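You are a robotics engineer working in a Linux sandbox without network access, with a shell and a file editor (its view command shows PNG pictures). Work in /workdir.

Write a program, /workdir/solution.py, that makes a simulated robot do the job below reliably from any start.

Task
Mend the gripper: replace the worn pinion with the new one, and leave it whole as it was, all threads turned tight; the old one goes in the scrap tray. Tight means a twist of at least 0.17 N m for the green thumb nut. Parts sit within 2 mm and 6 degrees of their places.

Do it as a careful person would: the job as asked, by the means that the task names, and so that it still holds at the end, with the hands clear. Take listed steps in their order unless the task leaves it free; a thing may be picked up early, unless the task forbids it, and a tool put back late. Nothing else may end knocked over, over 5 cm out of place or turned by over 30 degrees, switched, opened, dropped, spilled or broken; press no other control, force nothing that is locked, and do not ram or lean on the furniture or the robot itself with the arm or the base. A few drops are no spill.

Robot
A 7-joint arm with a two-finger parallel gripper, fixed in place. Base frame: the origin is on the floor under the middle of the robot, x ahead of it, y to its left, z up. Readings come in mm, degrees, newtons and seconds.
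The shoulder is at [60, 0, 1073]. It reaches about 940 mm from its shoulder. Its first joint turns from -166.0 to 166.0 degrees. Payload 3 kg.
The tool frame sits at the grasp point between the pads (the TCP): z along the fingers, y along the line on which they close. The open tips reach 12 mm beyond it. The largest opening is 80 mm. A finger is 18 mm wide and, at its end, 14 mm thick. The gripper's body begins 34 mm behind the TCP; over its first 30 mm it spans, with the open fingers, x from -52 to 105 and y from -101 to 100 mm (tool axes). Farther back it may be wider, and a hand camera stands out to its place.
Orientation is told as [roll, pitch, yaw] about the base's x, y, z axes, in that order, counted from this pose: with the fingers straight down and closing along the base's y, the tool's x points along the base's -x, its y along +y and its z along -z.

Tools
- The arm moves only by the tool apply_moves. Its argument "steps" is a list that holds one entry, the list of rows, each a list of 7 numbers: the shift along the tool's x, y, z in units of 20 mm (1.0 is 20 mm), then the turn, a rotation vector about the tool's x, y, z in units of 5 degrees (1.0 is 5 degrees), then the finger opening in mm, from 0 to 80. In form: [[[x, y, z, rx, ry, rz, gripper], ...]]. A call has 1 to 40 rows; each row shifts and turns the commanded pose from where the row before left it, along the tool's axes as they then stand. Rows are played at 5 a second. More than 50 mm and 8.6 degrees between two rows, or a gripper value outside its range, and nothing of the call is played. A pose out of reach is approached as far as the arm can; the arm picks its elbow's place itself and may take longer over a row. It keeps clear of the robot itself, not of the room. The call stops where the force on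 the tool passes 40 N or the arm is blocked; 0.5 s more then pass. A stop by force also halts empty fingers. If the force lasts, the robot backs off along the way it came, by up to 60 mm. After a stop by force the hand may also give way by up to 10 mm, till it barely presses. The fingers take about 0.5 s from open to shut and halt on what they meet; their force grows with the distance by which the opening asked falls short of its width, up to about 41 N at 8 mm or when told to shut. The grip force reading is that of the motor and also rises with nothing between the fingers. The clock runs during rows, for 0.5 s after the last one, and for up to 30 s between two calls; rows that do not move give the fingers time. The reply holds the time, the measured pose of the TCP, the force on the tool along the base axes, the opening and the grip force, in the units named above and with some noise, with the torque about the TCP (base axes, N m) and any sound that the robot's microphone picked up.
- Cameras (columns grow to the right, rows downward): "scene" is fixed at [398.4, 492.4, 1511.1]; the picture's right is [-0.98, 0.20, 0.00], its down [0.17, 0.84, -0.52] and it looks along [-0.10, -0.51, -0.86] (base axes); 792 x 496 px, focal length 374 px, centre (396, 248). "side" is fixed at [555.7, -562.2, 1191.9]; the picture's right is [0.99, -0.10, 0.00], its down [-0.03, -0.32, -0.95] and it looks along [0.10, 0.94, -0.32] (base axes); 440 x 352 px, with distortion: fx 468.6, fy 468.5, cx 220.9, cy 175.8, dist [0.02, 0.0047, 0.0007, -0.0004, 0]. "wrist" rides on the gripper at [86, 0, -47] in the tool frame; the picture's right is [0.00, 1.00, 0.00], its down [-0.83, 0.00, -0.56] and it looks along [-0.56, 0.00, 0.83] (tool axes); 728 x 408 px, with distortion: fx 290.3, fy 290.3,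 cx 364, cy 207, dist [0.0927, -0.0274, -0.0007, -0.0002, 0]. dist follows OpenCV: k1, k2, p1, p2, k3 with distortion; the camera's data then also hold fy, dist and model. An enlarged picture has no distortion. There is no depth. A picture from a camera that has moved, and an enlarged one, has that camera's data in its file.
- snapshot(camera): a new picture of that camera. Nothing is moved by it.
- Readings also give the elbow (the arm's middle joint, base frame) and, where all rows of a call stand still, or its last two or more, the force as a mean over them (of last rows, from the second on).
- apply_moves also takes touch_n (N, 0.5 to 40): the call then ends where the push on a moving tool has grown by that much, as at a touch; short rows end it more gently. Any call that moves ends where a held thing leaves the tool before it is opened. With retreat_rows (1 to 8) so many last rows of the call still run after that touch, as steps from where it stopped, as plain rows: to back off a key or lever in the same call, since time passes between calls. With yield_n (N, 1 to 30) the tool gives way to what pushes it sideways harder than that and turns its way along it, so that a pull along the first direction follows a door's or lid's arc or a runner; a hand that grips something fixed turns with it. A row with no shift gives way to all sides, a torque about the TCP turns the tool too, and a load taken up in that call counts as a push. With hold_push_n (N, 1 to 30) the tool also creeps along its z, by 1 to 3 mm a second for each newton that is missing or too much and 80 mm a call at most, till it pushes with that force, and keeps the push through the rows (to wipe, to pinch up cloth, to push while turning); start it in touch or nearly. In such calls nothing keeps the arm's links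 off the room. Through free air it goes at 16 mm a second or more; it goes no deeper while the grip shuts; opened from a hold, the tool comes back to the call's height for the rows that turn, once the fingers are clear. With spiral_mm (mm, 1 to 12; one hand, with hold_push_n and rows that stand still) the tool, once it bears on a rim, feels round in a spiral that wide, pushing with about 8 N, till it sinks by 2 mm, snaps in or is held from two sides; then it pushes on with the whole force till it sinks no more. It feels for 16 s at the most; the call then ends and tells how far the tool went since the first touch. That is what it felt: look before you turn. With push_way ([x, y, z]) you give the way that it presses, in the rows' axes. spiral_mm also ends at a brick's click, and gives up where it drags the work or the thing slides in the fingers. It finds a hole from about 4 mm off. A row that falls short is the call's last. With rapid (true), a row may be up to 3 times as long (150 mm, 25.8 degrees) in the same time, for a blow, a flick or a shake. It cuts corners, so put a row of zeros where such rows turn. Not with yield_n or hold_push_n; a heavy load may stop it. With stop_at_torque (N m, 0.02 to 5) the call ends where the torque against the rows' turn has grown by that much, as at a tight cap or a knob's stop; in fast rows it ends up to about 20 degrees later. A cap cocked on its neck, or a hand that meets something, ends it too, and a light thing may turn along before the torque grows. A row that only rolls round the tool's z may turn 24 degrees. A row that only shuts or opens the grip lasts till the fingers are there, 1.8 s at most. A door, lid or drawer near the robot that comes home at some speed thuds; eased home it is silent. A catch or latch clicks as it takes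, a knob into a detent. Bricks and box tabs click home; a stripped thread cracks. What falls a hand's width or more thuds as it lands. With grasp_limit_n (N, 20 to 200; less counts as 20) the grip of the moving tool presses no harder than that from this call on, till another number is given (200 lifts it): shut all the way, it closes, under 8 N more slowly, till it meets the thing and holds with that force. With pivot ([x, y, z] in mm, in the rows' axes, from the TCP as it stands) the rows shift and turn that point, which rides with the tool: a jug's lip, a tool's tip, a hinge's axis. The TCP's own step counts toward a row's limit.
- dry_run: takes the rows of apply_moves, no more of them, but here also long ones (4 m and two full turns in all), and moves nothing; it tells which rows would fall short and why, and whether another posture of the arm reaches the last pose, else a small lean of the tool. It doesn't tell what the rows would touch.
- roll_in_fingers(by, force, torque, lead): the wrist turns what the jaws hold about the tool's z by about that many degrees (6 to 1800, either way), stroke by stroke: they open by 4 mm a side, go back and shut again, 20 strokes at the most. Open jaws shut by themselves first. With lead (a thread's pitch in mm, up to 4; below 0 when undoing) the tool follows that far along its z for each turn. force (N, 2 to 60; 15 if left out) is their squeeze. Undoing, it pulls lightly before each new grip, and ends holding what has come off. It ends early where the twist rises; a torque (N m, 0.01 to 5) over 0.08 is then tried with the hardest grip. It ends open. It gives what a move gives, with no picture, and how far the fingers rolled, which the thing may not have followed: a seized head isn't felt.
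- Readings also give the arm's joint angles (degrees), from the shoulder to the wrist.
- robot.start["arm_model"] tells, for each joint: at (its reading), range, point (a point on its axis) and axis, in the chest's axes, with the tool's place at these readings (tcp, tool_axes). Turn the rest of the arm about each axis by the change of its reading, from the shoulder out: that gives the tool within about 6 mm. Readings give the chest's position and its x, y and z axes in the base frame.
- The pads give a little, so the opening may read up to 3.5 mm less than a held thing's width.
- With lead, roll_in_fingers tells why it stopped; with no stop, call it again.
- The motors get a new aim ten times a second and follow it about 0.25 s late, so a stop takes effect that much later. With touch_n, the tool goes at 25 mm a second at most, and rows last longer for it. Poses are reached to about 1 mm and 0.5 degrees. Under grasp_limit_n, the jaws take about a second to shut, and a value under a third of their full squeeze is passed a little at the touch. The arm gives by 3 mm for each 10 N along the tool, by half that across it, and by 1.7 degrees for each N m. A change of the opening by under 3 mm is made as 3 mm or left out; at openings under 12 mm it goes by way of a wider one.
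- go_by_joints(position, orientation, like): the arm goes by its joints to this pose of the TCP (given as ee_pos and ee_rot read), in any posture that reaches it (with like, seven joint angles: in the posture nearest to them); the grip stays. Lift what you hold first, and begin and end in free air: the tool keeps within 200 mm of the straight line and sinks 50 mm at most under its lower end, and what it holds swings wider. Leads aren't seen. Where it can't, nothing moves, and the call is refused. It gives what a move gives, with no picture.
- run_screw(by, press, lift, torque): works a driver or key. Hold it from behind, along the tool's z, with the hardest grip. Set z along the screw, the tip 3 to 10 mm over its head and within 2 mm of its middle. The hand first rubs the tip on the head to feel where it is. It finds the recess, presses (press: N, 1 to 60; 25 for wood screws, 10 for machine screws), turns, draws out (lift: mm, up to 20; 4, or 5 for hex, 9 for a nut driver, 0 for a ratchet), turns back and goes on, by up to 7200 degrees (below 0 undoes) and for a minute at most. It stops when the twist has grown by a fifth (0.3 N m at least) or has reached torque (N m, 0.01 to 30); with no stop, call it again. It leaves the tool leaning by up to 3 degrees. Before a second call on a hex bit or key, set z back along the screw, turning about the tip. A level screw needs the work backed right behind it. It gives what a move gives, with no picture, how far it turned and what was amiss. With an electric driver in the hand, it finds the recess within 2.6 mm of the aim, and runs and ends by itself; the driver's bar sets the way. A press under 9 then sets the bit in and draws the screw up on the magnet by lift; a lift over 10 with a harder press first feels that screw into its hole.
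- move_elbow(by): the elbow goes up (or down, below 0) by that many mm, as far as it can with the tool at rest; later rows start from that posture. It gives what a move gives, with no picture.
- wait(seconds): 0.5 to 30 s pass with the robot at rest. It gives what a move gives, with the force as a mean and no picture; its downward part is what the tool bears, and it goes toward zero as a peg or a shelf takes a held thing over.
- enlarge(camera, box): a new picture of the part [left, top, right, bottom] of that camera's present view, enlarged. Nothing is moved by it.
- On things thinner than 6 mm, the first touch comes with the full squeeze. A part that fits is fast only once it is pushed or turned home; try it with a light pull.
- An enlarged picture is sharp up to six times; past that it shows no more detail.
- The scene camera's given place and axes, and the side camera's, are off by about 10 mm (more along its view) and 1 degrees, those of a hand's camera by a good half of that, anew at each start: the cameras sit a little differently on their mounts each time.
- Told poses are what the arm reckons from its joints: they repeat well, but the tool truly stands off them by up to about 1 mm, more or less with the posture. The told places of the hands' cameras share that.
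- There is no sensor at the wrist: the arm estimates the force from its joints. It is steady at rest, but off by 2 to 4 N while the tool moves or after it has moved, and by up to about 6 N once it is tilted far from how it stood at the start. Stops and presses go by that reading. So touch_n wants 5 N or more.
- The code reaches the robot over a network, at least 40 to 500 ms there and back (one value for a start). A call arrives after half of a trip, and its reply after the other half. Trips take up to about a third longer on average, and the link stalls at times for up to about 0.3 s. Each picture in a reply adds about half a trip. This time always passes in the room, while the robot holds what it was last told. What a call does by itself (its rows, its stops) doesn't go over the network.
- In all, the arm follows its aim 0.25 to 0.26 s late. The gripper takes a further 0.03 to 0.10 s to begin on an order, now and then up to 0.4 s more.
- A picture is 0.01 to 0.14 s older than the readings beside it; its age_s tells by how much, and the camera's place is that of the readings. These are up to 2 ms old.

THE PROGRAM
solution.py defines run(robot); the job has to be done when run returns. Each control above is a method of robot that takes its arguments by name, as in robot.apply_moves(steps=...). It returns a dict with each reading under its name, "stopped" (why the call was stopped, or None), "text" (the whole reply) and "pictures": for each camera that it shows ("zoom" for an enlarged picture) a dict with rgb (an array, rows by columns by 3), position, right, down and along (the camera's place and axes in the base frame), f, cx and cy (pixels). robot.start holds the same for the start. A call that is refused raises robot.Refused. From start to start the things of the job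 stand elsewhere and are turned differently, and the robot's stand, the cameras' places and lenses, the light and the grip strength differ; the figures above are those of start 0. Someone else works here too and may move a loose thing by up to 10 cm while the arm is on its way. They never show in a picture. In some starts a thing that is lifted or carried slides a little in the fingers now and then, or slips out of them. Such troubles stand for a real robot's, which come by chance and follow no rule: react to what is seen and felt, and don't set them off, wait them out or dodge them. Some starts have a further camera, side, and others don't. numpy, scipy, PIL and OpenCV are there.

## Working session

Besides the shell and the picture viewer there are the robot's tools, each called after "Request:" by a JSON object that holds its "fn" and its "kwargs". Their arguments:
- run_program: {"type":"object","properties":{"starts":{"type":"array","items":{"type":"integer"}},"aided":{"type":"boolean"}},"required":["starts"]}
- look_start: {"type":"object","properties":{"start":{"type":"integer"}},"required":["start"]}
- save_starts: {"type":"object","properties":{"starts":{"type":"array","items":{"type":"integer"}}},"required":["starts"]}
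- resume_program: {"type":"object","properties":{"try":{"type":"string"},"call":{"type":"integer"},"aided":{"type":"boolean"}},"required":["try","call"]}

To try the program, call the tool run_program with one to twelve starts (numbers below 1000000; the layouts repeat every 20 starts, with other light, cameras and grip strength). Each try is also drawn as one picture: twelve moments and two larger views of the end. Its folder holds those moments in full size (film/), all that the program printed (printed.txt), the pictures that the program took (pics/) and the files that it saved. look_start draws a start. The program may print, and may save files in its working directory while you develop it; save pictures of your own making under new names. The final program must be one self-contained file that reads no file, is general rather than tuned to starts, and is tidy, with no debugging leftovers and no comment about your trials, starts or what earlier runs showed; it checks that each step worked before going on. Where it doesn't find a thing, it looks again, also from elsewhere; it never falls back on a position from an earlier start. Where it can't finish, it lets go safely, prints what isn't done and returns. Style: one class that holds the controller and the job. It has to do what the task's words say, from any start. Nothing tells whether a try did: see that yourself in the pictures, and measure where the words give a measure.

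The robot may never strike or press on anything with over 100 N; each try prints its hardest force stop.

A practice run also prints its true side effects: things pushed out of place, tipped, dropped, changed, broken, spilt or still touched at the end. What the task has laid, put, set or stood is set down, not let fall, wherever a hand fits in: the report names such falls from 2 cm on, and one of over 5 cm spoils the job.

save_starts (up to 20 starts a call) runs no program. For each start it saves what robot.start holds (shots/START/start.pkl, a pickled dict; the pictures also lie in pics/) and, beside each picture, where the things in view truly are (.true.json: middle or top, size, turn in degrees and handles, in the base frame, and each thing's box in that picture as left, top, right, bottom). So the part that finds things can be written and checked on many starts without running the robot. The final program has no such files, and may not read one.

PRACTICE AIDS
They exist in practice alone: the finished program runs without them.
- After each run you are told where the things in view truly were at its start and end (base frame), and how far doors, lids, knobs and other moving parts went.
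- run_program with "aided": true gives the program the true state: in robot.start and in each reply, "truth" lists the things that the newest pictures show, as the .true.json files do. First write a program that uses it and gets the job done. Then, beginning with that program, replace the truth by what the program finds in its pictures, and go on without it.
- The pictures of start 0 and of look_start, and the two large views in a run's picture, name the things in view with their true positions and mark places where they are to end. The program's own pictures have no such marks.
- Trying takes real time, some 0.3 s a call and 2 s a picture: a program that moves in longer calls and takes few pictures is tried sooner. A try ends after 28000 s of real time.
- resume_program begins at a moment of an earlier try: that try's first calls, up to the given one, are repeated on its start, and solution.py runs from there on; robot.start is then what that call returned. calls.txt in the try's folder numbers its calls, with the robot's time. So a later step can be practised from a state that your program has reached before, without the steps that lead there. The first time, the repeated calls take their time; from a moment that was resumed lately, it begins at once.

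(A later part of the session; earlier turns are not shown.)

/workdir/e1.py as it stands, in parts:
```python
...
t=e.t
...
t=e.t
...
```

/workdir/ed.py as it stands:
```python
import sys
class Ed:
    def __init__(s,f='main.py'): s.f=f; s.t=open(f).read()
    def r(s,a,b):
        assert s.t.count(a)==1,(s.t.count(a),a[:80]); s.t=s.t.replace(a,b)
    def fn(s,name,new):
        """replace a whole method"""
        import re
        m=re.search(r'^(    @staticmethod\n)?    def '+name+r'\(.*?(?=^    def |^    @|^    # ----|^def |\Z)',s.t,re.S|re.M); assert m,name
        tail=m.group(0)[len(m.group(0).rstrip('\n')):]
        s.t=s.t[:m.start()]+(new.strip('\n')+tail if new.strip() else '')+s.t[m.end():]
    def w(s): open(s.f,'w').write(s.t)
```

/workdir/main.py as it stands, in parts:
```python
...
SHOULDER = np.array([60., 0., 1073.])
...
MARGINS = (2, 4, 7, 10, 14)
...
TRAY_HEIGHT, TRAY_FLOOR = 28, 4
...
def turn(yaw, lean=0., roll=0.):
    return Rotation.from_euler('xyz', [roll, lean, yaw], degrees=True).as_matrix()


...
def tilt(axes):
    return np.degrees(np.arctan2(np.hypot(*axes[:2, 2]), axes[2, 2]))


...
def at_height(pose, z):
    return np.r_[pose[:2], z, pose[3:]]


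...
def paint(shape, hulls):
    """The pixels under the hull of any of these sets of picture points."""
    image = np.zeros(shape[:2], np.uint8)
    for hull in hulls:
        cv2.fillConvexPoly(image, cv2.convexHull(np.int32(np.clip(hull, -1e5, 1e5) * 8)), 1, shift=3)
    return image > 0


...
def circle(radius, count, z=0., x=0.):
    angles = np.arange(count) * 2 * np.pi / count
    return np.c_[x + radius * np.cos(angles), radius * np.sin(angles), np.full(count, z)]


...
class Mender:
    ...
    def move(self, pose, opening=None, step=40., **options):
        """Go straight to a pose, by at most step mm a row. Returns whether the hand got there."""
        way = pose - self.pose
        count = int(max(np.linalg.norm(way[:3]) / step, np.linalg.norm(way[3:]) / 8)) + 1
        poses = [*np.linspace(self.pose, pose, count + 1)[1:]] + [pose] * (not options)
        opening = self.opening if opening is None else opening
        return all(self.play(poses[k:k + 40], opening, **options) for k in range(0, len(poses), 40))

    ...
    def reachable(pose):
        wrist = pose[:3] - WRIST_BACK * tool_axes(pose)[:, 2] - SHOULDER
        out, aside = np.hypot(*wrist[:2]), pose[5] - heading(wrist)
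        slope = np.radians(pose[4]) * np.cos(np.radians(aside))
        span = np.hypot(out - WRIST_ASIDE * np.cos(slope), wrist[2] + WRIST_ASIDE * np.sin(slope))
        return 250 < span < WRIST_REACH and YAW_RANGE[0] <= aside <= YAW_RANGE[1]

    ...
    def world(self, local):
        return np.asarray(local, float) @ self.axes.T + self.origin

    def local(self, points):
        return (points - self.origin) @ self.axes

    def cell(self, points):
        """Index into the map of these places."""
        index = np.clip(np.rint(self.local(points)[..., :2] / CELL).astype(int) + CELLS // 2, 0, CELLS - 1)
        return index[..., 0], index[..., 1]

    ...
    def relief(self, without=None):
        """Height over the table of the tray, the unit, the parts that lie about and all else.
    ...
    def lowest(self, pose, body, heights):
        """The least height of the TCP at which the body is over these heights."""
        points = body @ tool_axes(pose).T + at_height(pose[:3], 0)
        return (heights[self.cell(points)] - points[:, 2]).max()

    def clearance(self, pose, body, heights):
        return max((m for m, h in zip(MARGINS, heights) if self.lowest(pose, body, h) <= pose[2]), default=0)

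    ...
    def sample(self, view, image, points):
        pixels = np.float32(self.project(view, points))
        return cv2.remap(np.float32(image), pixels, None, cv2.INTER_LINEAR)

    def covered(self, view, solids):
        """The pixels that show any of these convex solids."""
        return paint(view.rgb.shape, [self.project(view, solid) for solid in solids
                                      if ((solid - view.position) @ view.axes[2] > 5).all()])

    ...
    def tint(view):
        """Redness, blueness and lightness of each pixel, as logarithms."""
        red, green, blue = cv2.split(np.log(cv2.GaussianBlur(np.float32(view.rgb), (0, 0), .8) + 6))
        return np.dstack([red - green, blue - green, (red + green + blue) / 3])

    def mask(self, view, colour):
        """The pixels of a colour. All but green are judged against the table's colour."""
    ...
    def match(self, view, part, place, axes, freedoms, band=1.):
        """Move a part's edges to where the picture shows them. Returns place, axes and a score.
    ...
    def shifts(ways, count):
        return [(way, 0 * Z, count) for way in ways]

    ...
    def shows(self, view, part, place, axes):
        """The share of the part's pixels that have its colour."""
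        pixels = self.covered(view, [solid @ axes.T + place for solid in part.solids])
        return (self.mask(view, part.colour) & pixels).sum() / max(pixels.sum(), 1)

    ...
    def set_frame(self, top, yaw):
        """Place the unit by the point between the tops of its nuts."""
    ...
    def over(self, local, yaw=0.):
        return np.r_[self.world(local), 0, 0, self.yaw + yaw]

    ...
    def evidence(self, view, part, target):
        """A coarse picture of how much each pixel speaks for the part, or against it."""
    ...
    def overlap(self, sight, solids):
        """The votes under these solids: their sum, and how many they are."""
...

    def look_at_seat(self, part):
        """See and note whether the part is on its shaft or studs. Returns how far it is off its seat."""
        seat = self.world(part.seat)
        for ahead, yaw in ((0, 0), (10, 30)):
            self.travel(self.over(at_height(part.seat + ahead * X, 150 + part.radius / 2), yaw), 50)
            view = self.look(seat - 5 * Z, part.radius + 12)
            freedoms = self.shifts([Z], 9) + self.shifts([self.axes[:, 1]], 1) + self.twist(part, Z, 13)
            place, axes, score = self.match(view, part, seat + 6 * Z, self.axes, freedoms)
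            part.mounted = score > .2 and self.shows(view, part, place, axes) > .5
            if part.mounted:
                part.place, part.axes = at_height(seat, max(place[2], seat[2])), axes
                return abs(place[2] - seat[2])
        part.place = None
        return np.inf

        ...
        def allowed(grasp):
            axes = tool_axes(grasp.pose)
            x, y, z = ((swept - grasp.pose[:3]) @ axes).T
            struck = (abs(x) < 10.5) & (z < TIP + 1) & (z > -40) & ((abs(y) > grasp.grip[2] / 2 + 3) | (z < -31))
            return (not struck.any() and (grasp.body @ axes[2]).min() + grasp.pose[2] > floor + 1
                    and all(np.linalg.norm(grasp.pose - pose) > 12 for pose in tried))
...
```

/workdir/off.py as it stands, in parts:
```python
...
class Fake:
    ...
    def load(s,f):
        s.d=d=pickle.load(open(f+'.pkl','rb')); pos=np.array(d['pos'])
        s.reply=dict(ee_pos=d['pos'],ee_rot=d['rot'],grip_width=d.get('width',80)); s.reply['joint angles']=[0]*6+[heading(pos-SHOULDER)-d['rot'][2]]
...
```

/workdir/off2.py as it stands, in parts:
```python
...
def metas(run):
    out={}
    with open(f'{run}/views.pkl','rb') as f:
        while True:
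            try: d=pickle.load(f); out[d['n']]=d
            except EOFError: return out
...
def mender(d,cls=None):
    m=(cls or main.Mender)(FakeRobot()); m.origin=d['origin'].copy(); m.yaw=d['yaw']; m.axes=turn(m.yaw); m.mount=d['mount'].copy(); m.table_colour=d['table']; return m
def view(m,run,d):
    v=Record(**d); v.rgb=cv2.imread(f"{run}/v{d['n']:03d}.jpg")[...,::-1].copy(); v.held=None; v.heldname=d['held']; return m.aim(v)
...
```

View /workdir/v/a.jpg

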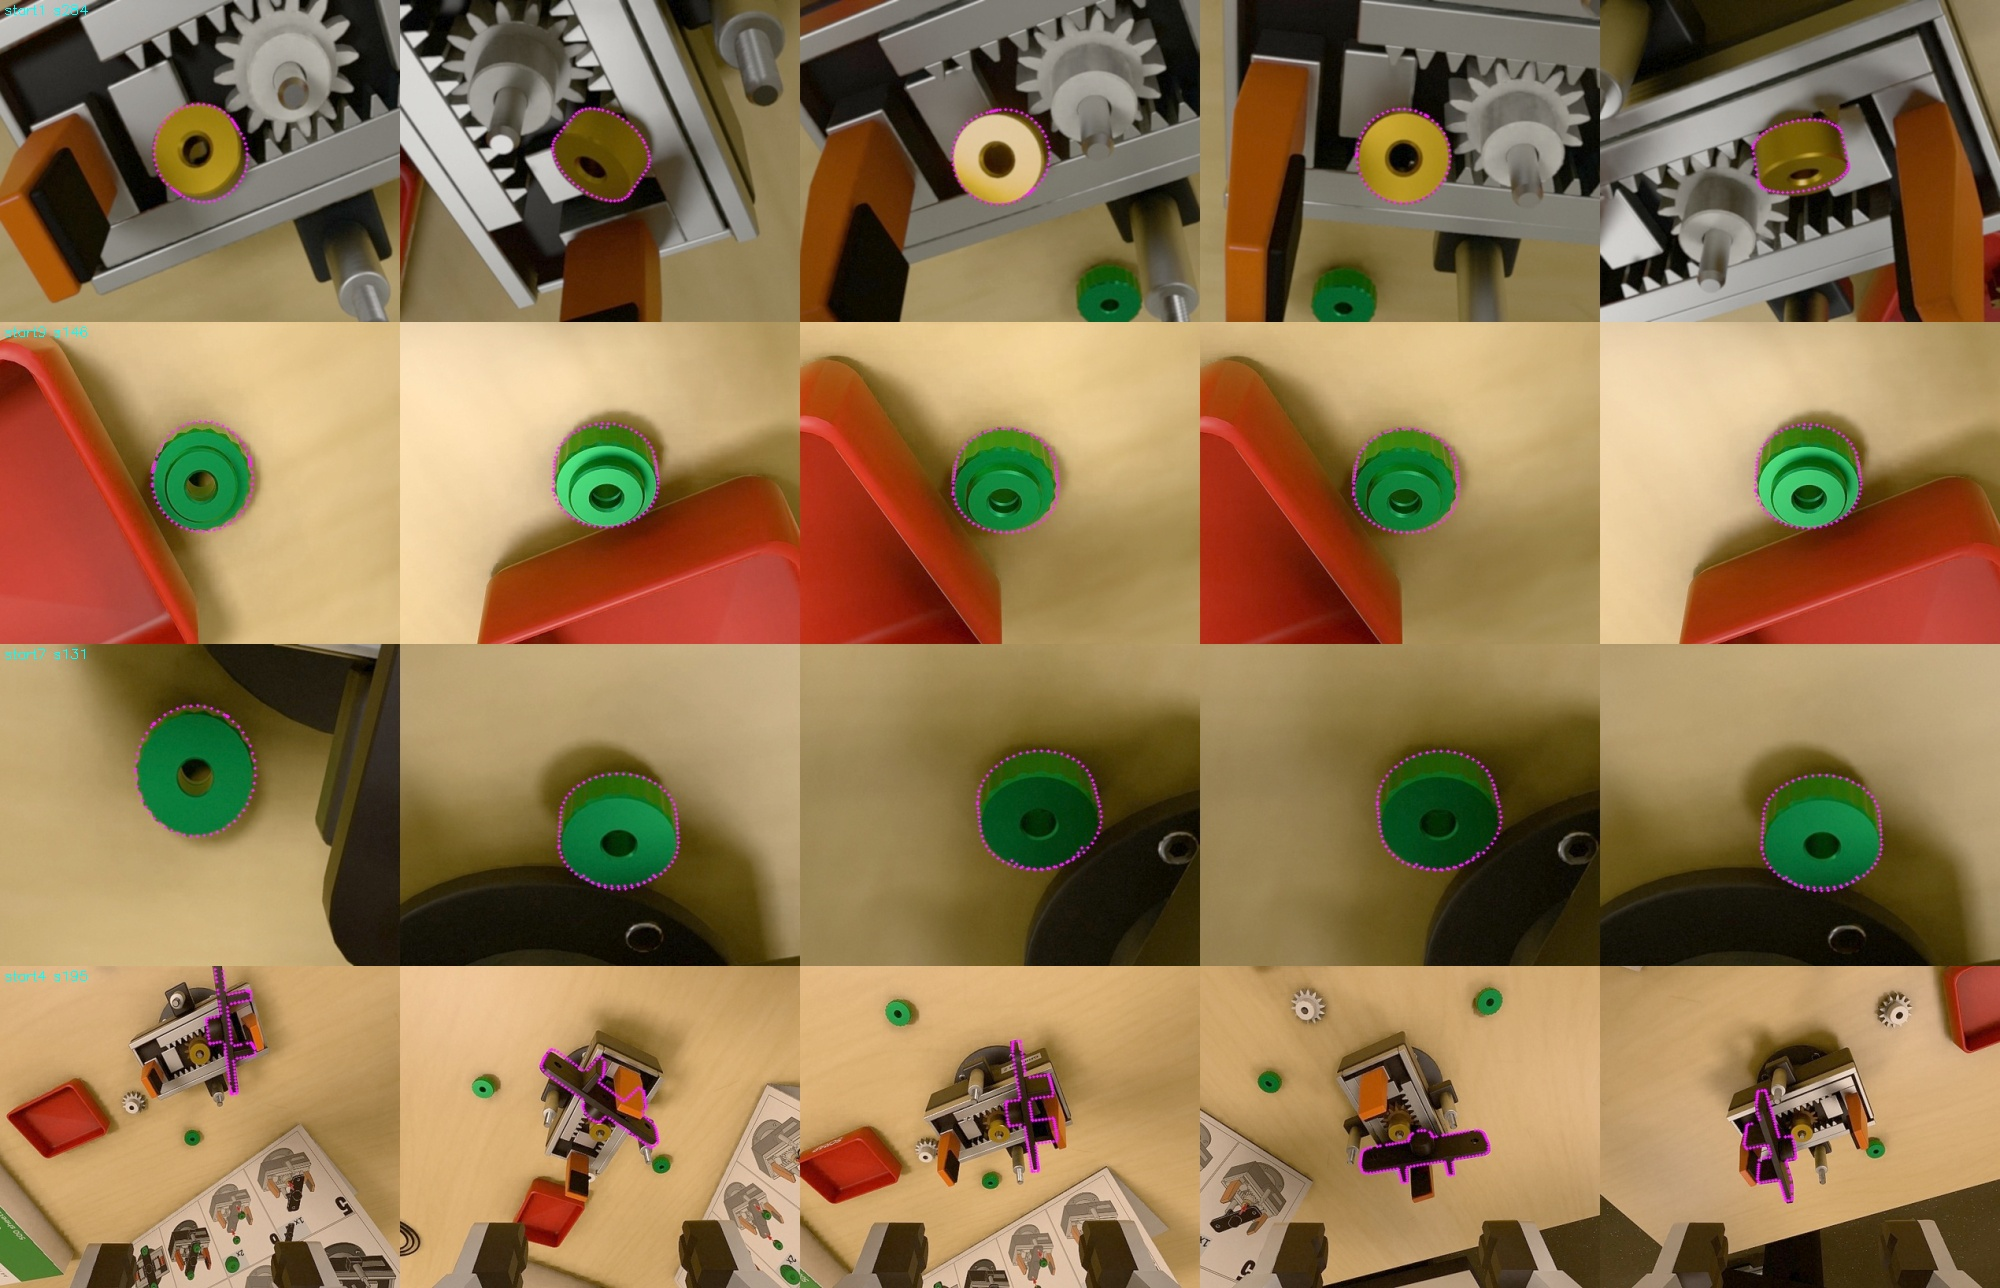

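```bash
cd /workdir && cat > t8.py <<'E'
from off2 import *
import re,time
def cases(pattern):
    for run in sorted(glob.glob(pattern)):
        try: txt=open(run+'/log.txt').read()
        except FileNotFoundError: continue
        M=None
        for g in re.finditer(r'SHAPE (.*?) views \[(.*?)\] from\[(.*?)\] at\[(.*?)\] tilt (\d+) x\[(.*?)\] score (\S+) (.*)',txt):
            M=M or metas(run); ns=[int(x) for x in g[2].split(',')]; d=M[ns[-1]]; m=mender(d); m.set_frame(m.world([0,0,109]),m.yaw)
            for p,(name,mounted,place,axes) in zip(m.parts,d['parts']): p.mounted,p.place,p.axes=mounted,place,axes
            m.blocked,m.tray,m.free=pickle.load(open(f'{run}/s{ns[-1]:03d}.pkl','rb')); m.pose=m.over([0,0,200])
            part=[p for p in m.parts if p.name==g[1]][0]
            yield Record(run=run,m=m,part=part,views=[view(m,run,M[n]) for n in ns],middle=m.world([float(x) for x in g[3].split()]),line=g[0],n=ns[-1])
def truth(c,centre):
    T=[t for t in c.views[-1].truth or [] if 'centre' in t and c.part.name.split()[-1] in t['name']]
    if not T: return None
    return min(T,key=lambda t:np.linalg.norm(t['centre']-centre))
E
cat > t9.py <<'E'
from t8 import *
# plainness of the nut's top face in inspect views
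def rough(m,v,place,axes):
    light=np.log(cv2.GaussianBlur(np.float32(v.rgb[...,1]),(0,0),1.2)+6)
    pts=np.array([circle(r,48) for r in np.arange(5.5,10.3,.5)])@axes.T+place
    s=m.sample(v,light,pts); d=abs(np.diff(s,axis=0)).max(0)
    return np.percentile(d,[25,50,75]).round(3)
for run in sorted(glob.glob('runs/01[78]_start*')):
    M=metas(run); txt=open(run+'/log.txt').read(); out=[]
    for g in re.finditer(r'match inspect v(\d+) at\[(.*?)\].*score (\S+) col (\S+) err\[(.*?)\] tilt(\d+)',txt):
        at=np.array([float(x) for x in g[2].split()])
        if abs(at[2]-13)>.1: continue
        d=M[int(g[1])]; m=mender(d); v=view(m,run,d); out.append(f"{g[1]} t{g[6]} s{g[3]} {rough(m,v,m.world(at),m.axes)}")
    if out: print(run[5:],' | '.join(out[:4]))
E
python t9.py
```

```text
017_start11 147 t180 s0.29 [0.122 0.157 0.221] | 152 t180 s0.31 [0.152 0.187 0.208]
017_start7 152 t0 s0.41 [0.011 0.015 0.018] | 156 t0 s0.40 [0.012 0.014 0.021]
017_start9 148 t180 s0.26 [0.238 0.279 0.401] | 156 t180 s0.31 [0.077 0.108 0.38 ] | 164 t180 s0.29 [0.142 0.232 0.402] | 172 t180 s0.28 [0.108 0.162 0.339]
018_start21 222 t0 s0.42 [0.008 0.01  0.012] | 293 t0 s0.42 [0.009 0.011 0.012]
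018_start22 237 t0 s0.42 [0.013 0.016 0.019] | 301 t0 s0.41 [0.014 0.018 0.021]
018_start23 250 t0 s0.48 [0.009 0.012 0.015] | 309 t0 s0.45 [0.01  0.012 0.015]
018_start29 218 t0 s0.45 [0.008 0.01  0.012] | 281 t0 s0.43 [0.009 0.011 0.012]
018_start30 221 t0 s0.43 [0.014 0.016 0.019] | 286 t0 s0.42 [0.014 0.016 0.02 ]
018_start31 220 t0 s0.46 [0.012 0.016 0.018] | 288 t0 s0.46 [0.01  0.013 0.016]
018_start32 223 t0 s0.46 [0.008 0.01  0.012] | 283 t0 s0.43 [0.009 0.01  0.013]
018_start33 241 t0 s0.43 [0.009 0.013 0.014] | 302 t0 s0.43 [0.011 0.012 0.016]
018_start39 217 t0 s0.44 [0.012 0.015 0.018] | 287 t0 s0.41 [0.019 0.024 0.03 ]
```

```bash
cd /workdir && cp main.py old/main_v2.py && cat > e2.py <<'E'
from ed import Ed
e=Ed()
e.r("LEANS = (0, -10, -16, -21, 10, 20, 30, 40, 48)","LEANS = (0, -10, -16, -22, -26, 10, 20, 30, 40, 48, 55)")
e.r("        self.overviews = []\n        self.lens","        self.overviews, self.missed = [], []\n        self.lens")
e.fn('travel','''
    def travel(self, pose, opening=None, stay_high=False):
        """Go to a pose over everything in the way; with stay_high, stop where things come near."""
        opening = self.opening if opening is None else opening
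        body, heights, route = self.body(max(opening, self.opening)), self.heights()[-1], self.route(pose)
        level = max(self.lowest(on_way, body, heights) for ends in zip([self.pose, *route], route)
                    for on_way in np.linspace(*ends, 25))
        level = max(level, self.origin[2] + 45 + (self.held.height if self.held else 0))
        self.missed.append(pose)
        if level > self.pose[2] + 1:
            self.move(at_height(self.pose, level))
        for corner in route:
            self.move(at_height(corner, max(level, corner[2])), opening)
        z = max(pose[2] + 30, self.lowest(pose, body, heights)) if stay_high else pose[2]
        if self.pose[2] > z + 2:
            self.move(at_height(pose, z))
        self.missed.pop()
''')
e.fn('within_reach','''
    def within_reach(self, *poses):
        """These poses, drawn toward the robot till the way from the first to the last is in reach; or none."""
        for share in np.arange(0, .5, .02):
            nearer = [pose - share * np.r_[pose[:2] - SHOULDER[:2], 0, 0, 0, 0] for pose in poses]
            if all(map(self.reachable, np.linspace(nearer[0], nearer[-1], 20)[1:-1])):
                return nearer
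        return []

    def route(self, pose):
        """The corners of a way to this pose that stays in reach."""
        between = self.within_reach(self.pose, pose)
        return [*between, pose] if between and (between[-1] != pose).any() else [pose]
''')
e.r('''            pose = self.within_reach(self.over([x, y, 370]))
            if pose is not None:
                self.travel''','''            for pose in self.within_reach(self.over([x, y, 370])):
                self.travel''')
e.r('''            pose = self.within_reach(self.over(turn(yaw) @ [ahead, aside, z], yaw))
            if pose is None:
                continue
            self.travel(pose)
''','''            poses = self.within_reach(self.over(turn(yaw) @ [ahead, aside, z], yaw))
            if not poses:
                continue
            self.travel(poses[0])
''')
e.fn('best_option','''
    def best_option(self, options, heights, least, allowed=lambda option: True):
        """The option in reach that is best for its cost and the room round its body at its pose, or None.

        Poses like one that the hand has failed to get to are passed over.
        """
        best, lowest_cost = None, np.inf
        for option in sorted(options, key=lambda option: option.cost):
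            if (option.cost < lowest_cost and self.reachable(option.pose) and allowed(option)
                    and all(np.linalg.norm(option.pose - pose) > 12 for pose in self.missed)):
                room = self.clearance(option.pose, option.body, heights)
                cost = option.cost + 3 * (MARGINS[-1] - room) + 100 * (room < MARGINS[1])
                if room >= least and cost < lowest_cost:
                    best, lowest_cost = option, cost
        return best
''')
e.r('''    def note(self, part, place, axes):''','''    def floor(self, place):
        return self.origin[2] + TRAY_FLOOR * self.tray[self.cell(place)]

    def note(self, part, place, axes):''')
e.r('''    def inspect(self, part, place, axes):''','''    def shows_hub(self, view, place, axes):
        """Whether a nut shows the ring of its hub where it should have a plain face."""
        rings = np.array([circle(radius, 48) for radius in np.arange(5.5, 10.3, .5)]) @ axes.T + place
        light = self.sample(view, np.log(cv2.GaussianBlur(np.float32(view.rgb[..., 1]), (0, 0), 1.2) + 6), rings)
        return np.median(abs(np.diff(light, axis=0)).max(0)) > .055

    def inspect(self, part, place, axes):''')
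e.r('''        if score < .25 or self.shows(view, part, place, axes) < .5:
            return False
''','''        if (score < .25 or self.shows(view, part, place, axes) < .5
                or part in self.nuts and self.shows_hub(view, place, axes)):
            return False
''')
e.fn('fit_shape','''
    def fit_shape(self, views, part, middle):
        """Place and axes of the part, in any attitude near this middle, that suit these views best."""
        sights, on_unit = [self.evidence(view, part, middle) for view in views], self.local(middle)[2] > 50
        ground = cv2.erode(np.minimum(self.relief(part), 58) * ~self.blocked, np.ones((5, 5))) * on_unit
        corner_points = np.vstack(part.solids)

        def placed(guess):
            axes = Rotation.from_euler('ZYZ', guess[3:], degrees=True).as_matrix()
            return middle + guess[:3] + axes[:, 2] * part.height / 2, axes

        def misfit(guess):
            place, axes = placed(guess)
            solids = [solid @ axes.T + place for solid in part.solids]
            points = corner_points @ axes.T + place
            gap = (points[:, 2] - ground[self.cell(points)] - self.floor(middle)).min()
            return (100 * max(-gap - .5, 0) + 15 * np.clip(gap - 1, 0, 12) * (not on_unit)
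                    - np.mean([self.overlap(sight, solids) for sight in sights]))
        reach = 4 + part.radius / 2
        fit = differential_evolution(misfit, [(-reach, reach)] * 3 + [(-200, 200), (-10, 190), (-100, 100)],
                                     strategy='randtobest1bin', maxiter=120, recombination=.9, seed=0, polish=False)
        return placed(fit.x)

    def right_way_up(self, view, part, place, axes):
        """Settle what outlines leave open: which way up a nut lies. The collar is the same either way."""
        if part is self.collar or part in self.nuts and abs(axes[2, 2]) > .8:
            down, up = sorted([(place, axes), (place - 8.7 * axes[:, 2], axes @ turn(0, 180))],
                              key=lambda way: way[1][2, 2])
            place, axes = down if part in self.nuts and self.shows_hub(view, *up) else up
        return place, max(axes, axes @ turn(180), key=lambda way: way[:, 0] @ part.axes[:, 0])
''')
e.r('''        """The votes under these solids: their sum, and how many they are."""''','''        """The sum of the votes under these solids."""''')
e.r('''        votes = votes[paint(votes.shape, [hull - low for hull in hulls])] if votes.size else votes
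        return votes.sum(), votes.size
''','''        return votes[paint(votes.shape, [hull - low for hull in hulls])].sum() if votes.size else 0.
''')
e.w()
E
python e2.py && cat > t10.py <<'E'
from t8 import *
import sys
k=int(sys.argv[1])
for i,c in enumerate(cases('runs/01[78]_start*')):
    if i%2!=k: continue
    m,p=c.m,c.part; t0=time.time(); pl,ax=m.fit_shape(c.views,p,c.middle); t1=tilt(ax); pl,ax=m.right_way_up(c.views[0],p,pl,ax); ce=pl-ax[:,2]*p.height/2; T=truth(c,ce)
    sh=[m.shows(v,p,pl,ax) for v in c.views]
    sc=[m.match(v,p,pl,ax,m.shifts(v.axes[:2],1))[2] for v in c.views]
    print(c.run[5:],c.n,p.name,m.local(ce).round(1),f'tilt {t1:.0f}>{tilt(ax):.0f} true',T and T['tilt'],T and ((ce-T['centre'])@m.axes).round(1),'shows',np.round(sh,2),'edge',np.round(sc,2),f'{time.time()-t0:.0f}s',flush=True)
E
(OMP_NUM_THREADS=1 python t10.py 0 > v/o0.txt 2>&1 &  OMP_NUM_THREADS=1 python t10.py 1 > v/o1.txt 2>&1; wait); cat v/o0.txt v/o1.txt | sort
```

```text
017_start1 151 bridge [  31.3 -209.6   21.2] tilt 72>72 true 0 [-2.7  1.   1.8] shows [0.55 0.15 0.86 0.83 0.44] edge [0.14 0.12 0.22 0.18 0.15] 14s
017_start1 272 collar [  8.5 -24.1  72.2] tilt 151>29 true 29 [-0.2 -0.2  0.8] shows [0.81 0.81 0.27 0.25 0.83] edge [0.46 0.31 0.48 0.47 0.32] 5s
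017_start1 284 collar [  8.4 -23.6  72.7] tilt 147>33 true 29 [-0.3  0.3  1.3] shows [0.79 0.84 0.18 0.84 0.82] edge [0.41 0.35 0.5  0.49 0.34] 5s
017_start1 296 collar [  8.5 -23.8  72.2] tilt 147>33 true 29 [-0.2  0.1  0.8] shows [0.8  0.87 0.1  0.84 0.85] edge [0.42 0.38 0.51 0.48 0.34] 7s
017_start11 129 far nut [ 199.7 -159.8    6.6] tilt 177>177 true 180 [-0.5  0.8  0.3] shows [0.95 0.95 0.96 0.97 0.97] edge [0.27 0.26 0.28 0.23 0.24] 5s
017_start11 143 far nut [ 199.7 -159.6    6.5] tilt 177>177 true 180 [-0.5  0.9  0.2] shows [0.95 0.96 0.96 0.97 0.97] edge [0.3  0.22 0.24 0.26 0.26] 5s
017_start14 132 far nut [ 65.3 170.7   6.5] tilt 177>177 true 180 [ 0.2 -0.2  0.9] shows [0.92 0.96 0.95 0.95 0.92] edge [0.26 0.31 0.34 0.34 0.3 ] 5s
017_start14 149 far nut [ 65.4 170.8   6.5] tilt 179>179 true 180 [ 0.2 -0.1  0.9] shows [0.92 0.94 0.94 0.95 0.95] edge [0.26 0.31 0.28 0.31 0.31] 4s
017_start14 166 far nut [ 65.4 170.9   6.5] tilt 178>178 true 180 [0.3 0.1 0.9] shows [0.92 0.94 0.94 0.96 0.96] edge [0.26 0.31 0.28 0.31 0.29] 4s
017_start4 142 bridge [ 97.8 352.6  15.8] tilt 83>83 true 90 [108.6 320.2 -70.4] shows [0.65 0.03 0.58 0.49 0.12] edge [0.13 0.09 0.12 0.13 0.12] 23s
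017_start4 152 bridge [ 96.6 348.8  18.9] tilt 121>121 true 90 [107.4 316.5 -67.3] shows [0.41 0.01 0.66 0.33 0.46] edge [0.2  0.18 0.19 0.2  0.15] 34s
017_start4 195 bridge [-10.1  33.2  86.4] tilt 93>93 true 90 [0.8 0.9 0.2] shows [0.77 0.28 0.5  0.67 0.61] edge [0.46 0.38 0.36 0.62 0.5 ] 16s
017_start4 211 bridge [ 24.  349.4  18.9] tilt 121>121 true 90 [ 34.9 317.1 -67.3] shows [0.4  0.   0.63 0.08 0.5 ] edge [0.15 0.2  0.12 0.16 0.16] 24s
017_start4 221 bridge [117.7 348.9  18.9] tilt 122>122 true 90 [128.6 316.6 -67.3] shows [0.51 0.01 0.66 0.49 0.38] edge [0.23 0.12 0.23 0.3  0.19] 36s
017_start4 265 bridge [ 7.9 23.  84.6] tilt 88>88 true 90 [18.8 -9.3 -1.6] shows [0.65 0.27 0.55 0.63 0.54] edge [0.27 0.23 0.28 0.24 0.23] 21s
017_start4 287 bridge [ 43.6 356.6  19.5] tilt 125>125 true 90 [ 54.4 324.3 -66.7] shows [0.38 0.02 0.69 0.25 0.46] edge [0.1  0.15 0.11 0.1  0.24] 22s
017_start4 297 bridge [105.4 348.1  18.9] tilt 122>122 true 90 [116.2 315.8 -67.3] shows [0.49 0.01 0.7  0.52 0.36] edge [0.27 0.19 0.29 0.31 0.17] 31s
017_start4 340 bridge [-10.1  33.4  86.5] tilt 94>94 true 90 [0.8 1.  0.3] shows [0.77 0.3  0.51 0.67 0.64] edge [0.41 0.35 0.32 0.62 0.39] 20s
017_start4 356 bridge [ 49.5 352.3  21. ] tilt 63>63 true 90 [ 60.3 320.  -65.2] shows [0.41 0.01 0.72 0.25 0.45] edge [0.21 0.18 0.23 0.22 0.24] 31s
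017_start4 366 bridge [100.  348.5  18.8] tilt 121>121 true 90 [110.9 316.2 -67.4] shows [0.44 0.01 0.64 0.53 0.44] edge [0.24 0.09 0.21 0.19 0.15] 27s
017_start4 409 bridge [-10.   33.2  86.5] tilt 94>94 true 90 [0.9 0.9 0.3] shows [0.76 0.32 0.47 0.69 0.61] edge [0.46 0.37 0.36 0.61 0.45] 16s
017_start4 431 bridge [ 61.7 351.7  20.5] tilt 66>66 true 90 [ 72.6 319.3 -65.7] shows [0.41 0.02 0.73 0.23 0.36] edge [0.13 0.11 0.12 0.13 0.13] 17s
017_start4 441 bridge [ 97.5 349.1  18.9] tilt 122>122 true 90 [108.3 316.8 -67.3] shows [0.44 0.01 0.68 0.42 0.45] edge [0.18 0.18 0.18 0.2  0.24] 32s
017_start4 483 bridge [-10.5  33.2  86.1] tilt 93>93 true 90 [ 0.4  0.8 -0.1] shows [0.75 0.3  0.52 0.65 0.65] edge [0.47 0.37 0.35 0.61 0.46] 11s
017_start4 499 bridge [ 95.9 348.6  18.8] tilt 121>121 true 90 [106.7 316.3 -67.4] shows [0.7  0.01 0.59 0.52 0.13] edge [0.14 0.12 0.15 0.31 0.14] 31s
017_start4 510 bridge [178.7 348.7  19. ] tilt 122>122 true 90 [189.6 316.4 -67.2] shows [0.59 0.02 0.66 0.57 0.29] edge [0.21 0.12 0.26 0.18 0.21] 26s
017_start4 553 bridge [-9.4 33.  86.3] tilt 93>93 true 90 [1.4 0.6 0.1] shows [0.73 0.37 0.52 0.67 0.64] edge [0.5  0.38 0.37 0.61 0.48] 14s
017_start7 131 far nut [ 60.3 -30.1   7.4] tilt 5>5 true 0 [0.1 0.2 1.9] shows [0.87 0.97 0.96 0.95 0.97] edge [0.36 0.28 0.29 0.29 0.28] 3s
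017_start7 148 far nut [ 60.7 -30.3   5.9] tilt 167>13 true 0 [0.6 0.  0.4] shows [0.88 0.93 0.93 0.93 0.93] edge [0.35 0.24 0.23 0.24 0.23] 3s
017_start9 129 far nut [  25.  -150.4    6.5] tilt 178>178 true 180 [-0.4  0.6  6.2] shows [0.87 0.96 0.93 0.47 0.96] edge [0.28 0.34 0.25 0.23 0.33] 6s
017_start9 146 far nut [  25.1 -150.3    6.4] tilt 178>178 true 180 [-0.3  0.7  6.1] shows [0.87 0.96 0.94 0.94 0.96] edge [0.27 0.37 0.31 0.3  0.38] 3s
018_start23 187 new pinion [ 83.7 219.8  11.1] tilt 1>1 true 0 [ 0.  -0.3  0.1] shows [0.9  0.91 0.9  0.74 0.74] edge [0.61 0.51 0.48 0.37 0.36] 29s
018_start24 189 new pinion [ 74.7 -45.9  11.4] tilt 3>3 true 0 [0.4 0.1 0.6] shows [0.87 0.56 0.76 0.76 0.49] edge [0.45 0.27 0.28 0.26 0.26] 27s
```

```bash
cd /workdir && cat > t11.py <<'E'
from t8 import *
rows=[]
for c in cases('runs/017_start[14]'):
    if c.n in (151,142,195,296) and (c.n!=151 or c.run.endswith('1')):
        m=c.m; a=[];b=[]
        for v in c.views:
            im=v.rgb[...,::-1].copy(); a.append(im[:,110:618].copy()); k=m.mask(v,c.part.colour); t=m.mask(v,'table'); im=im//2; im[k]=(255,0,255); im[t&~k]=(0,120,0); b.append(im[:,110:618])
        rows+= [np.hstack(a),np.hstack(b)] if c.n in (151,142) else [np.hstack(b)]
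cv2.imwrite('v/a.jpg',cv2.resize(np.vstack(rows),None,fx=.65,fy=.65,interpolation=cv2.INTER_AREA))
E
python t11.py
```

```text
(no output)
```

View /workdir/v/a.jpg

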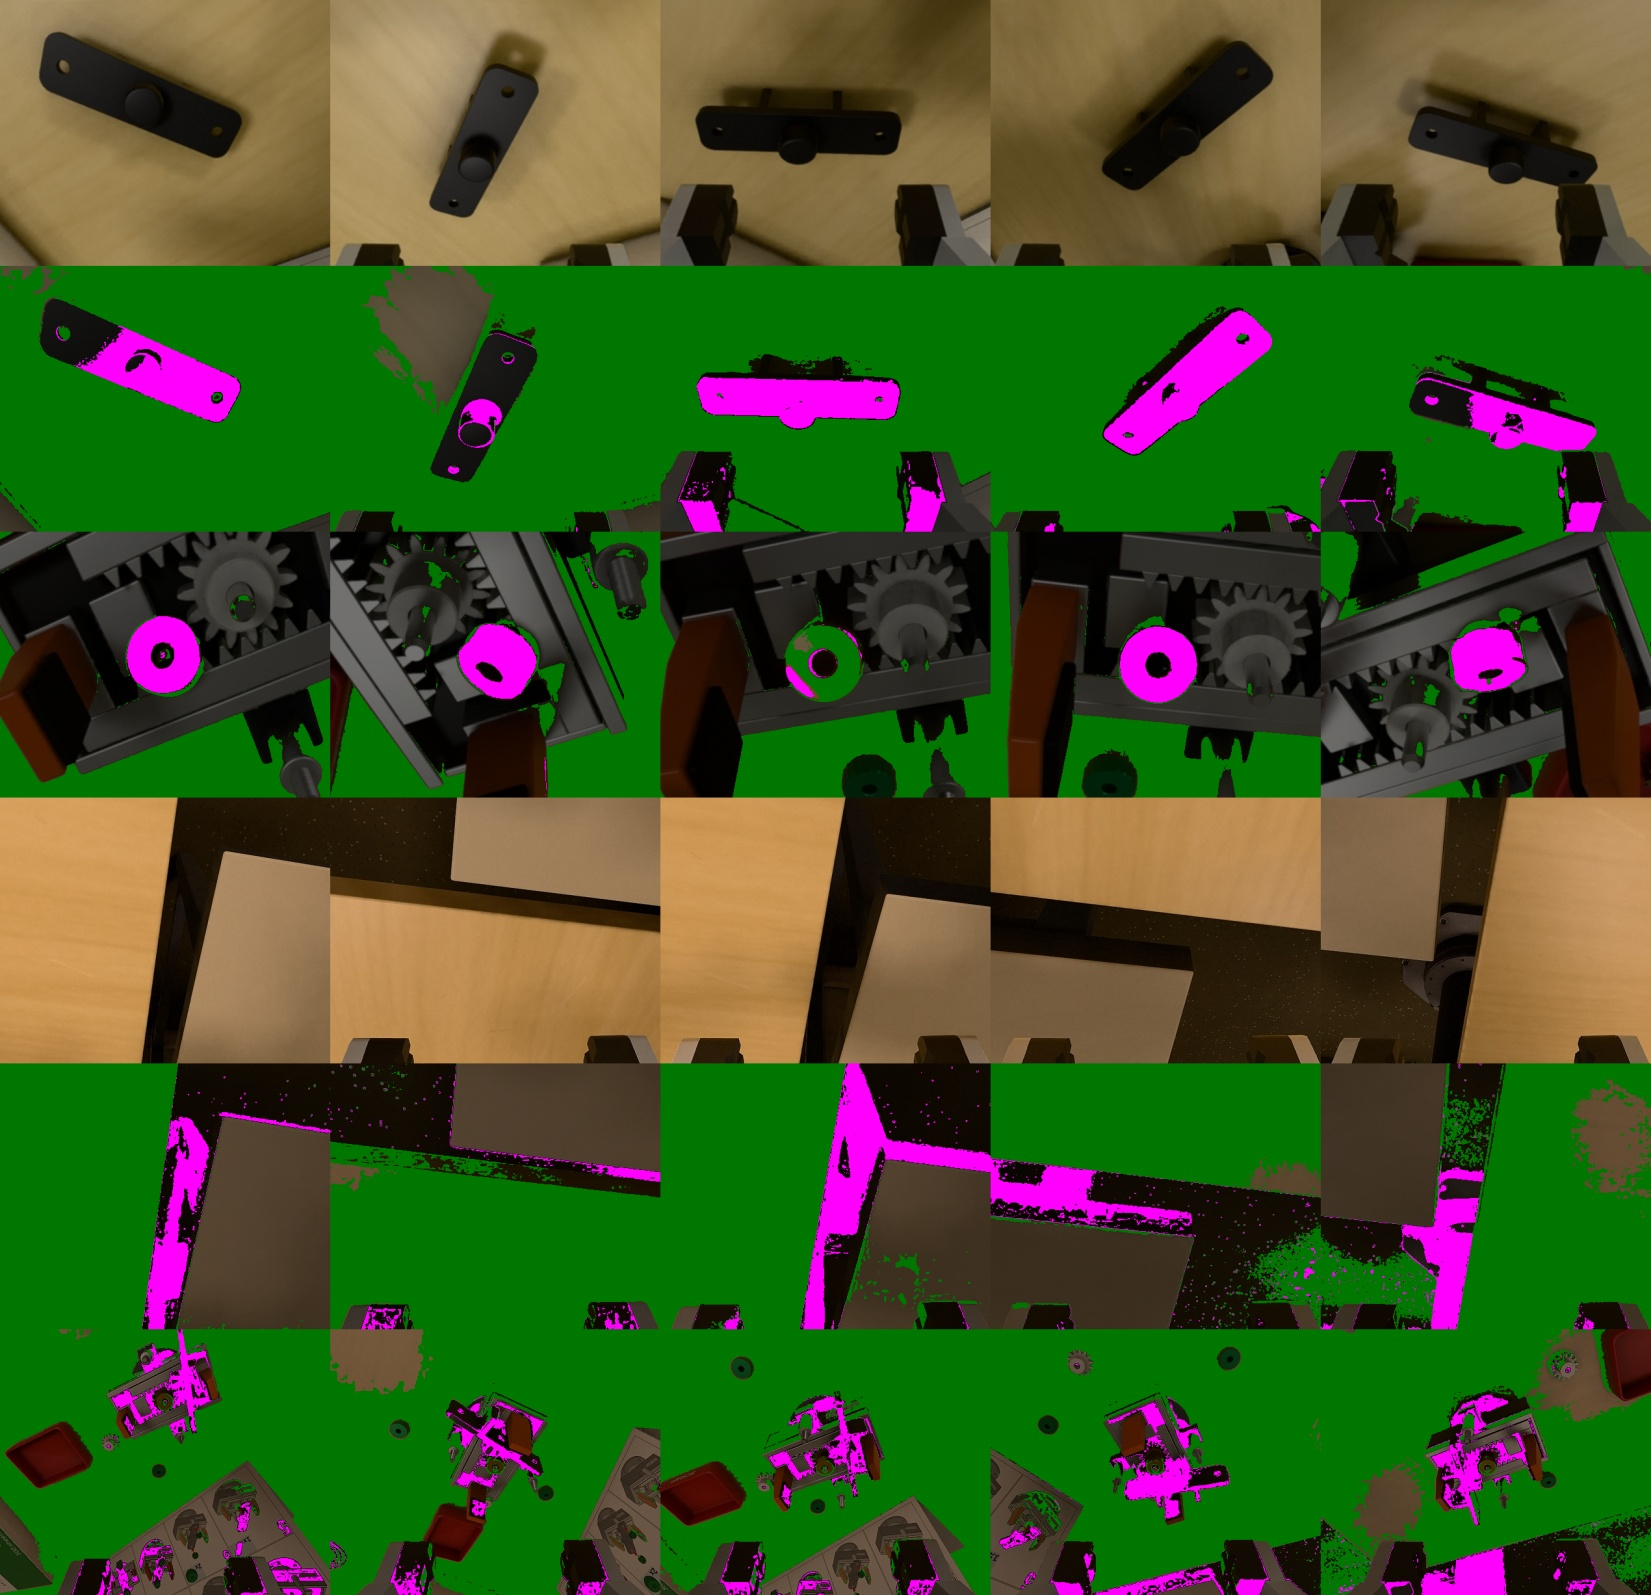

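```bash
cd /workdir && cat > st.py <<'E'
import re,sys,glob,collections,numpy as np
S=collections.defaultdict(list)
for f in sorted(glob.glob(sys.argv[1]+'/log.txt')):
    part=None
    for l in open(f):
        g=re.match(r'== (remove|fit) (.*)',l)
        if g: part=g[2].replace('near ','').replace('far ','').strip()
        g=re.match(r'\s+match (\S+) v(\d+) at\[(.*?)\] d\[(.*?)\] yaw (\S+) score (\S+)(?: col (\S+))?(?: err\[(.*?)\])?',l)
        if g: S[g[1],part].append((float(g[6]),float(g[7] or 1),np.linalg.norm([float(x) for x in g[4].split()][:2]),f.split('/')[1][4:]+':'+g[2]))
for k,v in sorted(S.items(),key=str):
    a=np.array([x[:3] for x in v]); print(k,len(v),'score',np.sort(a[:,0])[:4],np.median(a[:,0]).round(2),v[a[:,0].argmin()][3],'col',np.sort(a[:,1])[:4],np.median(a[:,1]).round(2),v[a[:,1].argmin()][3])
E
python st.py 'runs/018_*'; cat > t12.py <<'E'
from t8 import *
import sys
word=sys.argv[1]; A=[];B=[]
for run in sorted(glob.glob('runs/01[578]_start*')):
    M=metas(run); txt=open(run+'/log.txt').read()
    for g in re.finditer(r'match (inspect|look_at_seat) v(\d+) at\[(.*?)\].* yaw (\S+) score (\S+)',txt):
        at=np.array([float(x) for x in g[3].split()]); d=M[int(g[2])]; m=mender(d)
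        p=getattr(m,word)
        if float(g[5])<.3 or not (abs(at[2]-p.height)<.1 or np.linalg.norm(at-p.seat)<.9): continue
        if word=='bridge' and g[1]=='look_at_seat' and abs(at[0])>1: continue
        v=view(m,run,d); ax=turn(m.yaw+float(g[4])); k=m.covered(v,[s@ax.T+m.world(at) for s in p.solids]); t=m.tint(v)-m.table_colour
        if word in('new','worn') and (np.median(t[k][:,1])>0)!=(word=='new'): continue
        A.append(t[cv2.erode(np.uint8(k),np.ones((9,9)))>0][::40])
        if g[1]=='inspect': B.append(t[(cv2.dilate(np.uint8(k),np.ones((61,61)))>0)&(cv2.dilate(np.uint8(k),np.ones((13,13)))==0)][::40])
import matplotlib; matplotlib.use('Agg'); import matplotlib.pyplot as P
A,B=np.vstack(A),np.vstack(B); f,a=P.subplots(1,2,figsize=(14,6))
for i,n in((0,'red'),(1,'blue')): a[i].plot(B[:,2],B[:,i],',',c='g'); a[i].plot(A[:,2],A[:,i],',',c='m'); a[i].set_title(n+' vs light'); a[i].grid()
P.tight_layout(); P.savefig('v/a.png',dpi=90)
E
python t12.py bridge
```

```text
('check_hold', 'bridge') 22 score [0.6  0.62 0.62 0.63] 0.68 start33:230 col [0.38 0.4  0.4  0.41] 0.44 start30:210
('check_hold', 'collar') 21 score [0.47 0.47 0.48 0.5 ] 0.55 start30:192 col [0.81 0.81 0.81 0.83] 0.86 start21:134
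('check_hold', 'new pinion') 9 score [0.3  0.32 0.32 0.33] 0.34 start22:185 col [0.6  0.6  0.62 0.63] 0.66 start30:170
('check_hold', 'nut') 42 score [0.36 0.4  0.4  0.42] 0.48 start33:68 col [0.89 0.91 0.92 0.93] 0.95 start39:226
('inspect', 'bridge') 9 score [0.57 0.59 0.59 0.59] 0.59 start33:213 col [0.58 0.64 0.66 0.75] 0.81 start23:231
('inspect', 'collar') 9 score [0.33 0.35 0.37 0.37] 0.38 start22:197 col [0.84 0.86 0.87 0.88] 0.88 start23:211
('inspect', 'new pinion') 22 score [0.02 0.03 0.54 0.55] 0.58 start23:168 col [0.   0.   0.81 0.86] 0.88 start23:168
('inspect', 'nut') 18 score [0.41 0.41 0.42 0.42] 0.43 start22:301 col [0.84 0.84 0.87 0.87] 0.88 start39:217
('inspect', 'worn pinion') 3 score [0.45 0.45 0.48] 0.45 start37:159 col [0.91 0.91 0.91] 0.91 start37:159
('jaw_places', 'new pinion') 52 score [0.52 0.53 0.53 0.53] 0.58 start22:194 col [1. 1. 1. 1.] 1.0 start21:157
('jaw_places', 'nut') 18 score [0.52 0.53 0.53 0.55] 0.59 start30:348 col [1. 1. 1. 1.] 1.0 start21:353
('jaw_places', None) 24 score [0.53 0.54 0.54 0.55] 0.59 start21:34 col [1. 1. 1. 1.] 1.0 start21:34
('look_at_seat', 'bridge') 9 score [0.52 0.56 0.58 0.59] 0.6 start33:238 col [0.83 0.85 0.86 0.86] 0.86 start30:218
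('look_at_seat', 'collar') 9 score [0.56 0.56 0.57 0.58] 0.58 start22:215 col [0.83 0.84 0.84 0.84] 0.85 start39:196
('look_at_seat', 'new pinion') 9 score [0.44 0.45 0.46 0.46] 0.46 start21:177 col [0.91 0.92 0.92 0.92] 0.93 start29:176
('look_at_seat', 'nut') 19 score [0.41 0.43 0.43 0.44] 0.46 start33:365 col [0.92 0.92 0.94 0.94] 0.95 start39:284
('pick', 'bridge') 9 score [0.35 0.39 0.44 0.45] 0.5 start29:203 col [0.38 0.41 0.41 0.42] 0.43 start33:218
('pick', 'collar') 9 score [0.41 0.44 0.45 0.47] 0.49 start33:200 col [0.9 0.9 0.9 0.9] 0.91 start21:188
('pick', 'new pinion') 11 score [0.05 0.06 0.35 0.36] 0.4 start23:165 col [0.   0.   0.4  0.59] 0.75 start23:165
('pick', 'nut') 18 score [0.48 0.49 0.49 0.49] 0.5 start39:222 col [0.94 0.96 0.96 0.97] 0.97 start39:222
('pick', 'worn pinion') 3 score [0.39 0.42 0.43] 0.42 start37:185 col [0.82 0.85 0.86] 0.85 start37:207Traceback (most recent call last):
  File "/workdir/t12.py", line 15, in <module>
    import matplotlib; matplotlib.use('Agg'); import matplotlib.pyplot as P
    ^^^^^^^^^^^^^^^^^
ModuleNotFoundError: No module named 'matplotlib'
```

```bash
cd /workdir && python - <<'E'
t=open('t12.py').read(); t=t[:t.index('import matplotlib')]+'''
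A,B=np.vstack(A),np.vstack(B); ims=[]
for i in (0,1):
    im=np.full((600,700,3),255,np.uint8); f=lambda l,c:(np.clip((l+3.5)*150,0,699).astype(int),np.clip((1.5-c)*170,0,599).astype(int))
    for l in np.arange(-3,1.1,.5): x,_=f(l,l); im[:,x]=200; cv2.putText(im,str(l),(int(x),590),0,.4,(0,0,0))
    for c in np.arange(-1.5,1.1,.5): _,y=f(c,c); im[y]=200; cv2.putText(im,str(c),(2,int(y)),0,.4,(0,0,0))
    x,y=f(B[:,2],B[:,i]); im[y,x]=(0,160,0); x,y=f(A[:,2],A[:,i]); im[y,x]=(200,0,200); ims.append(im)
cv2.imwrite('v/a.png',np.hstack(ims))
'''
open('t12.py','w').write(t)
E
python t12.py bridge
```

```text
(no output)
```

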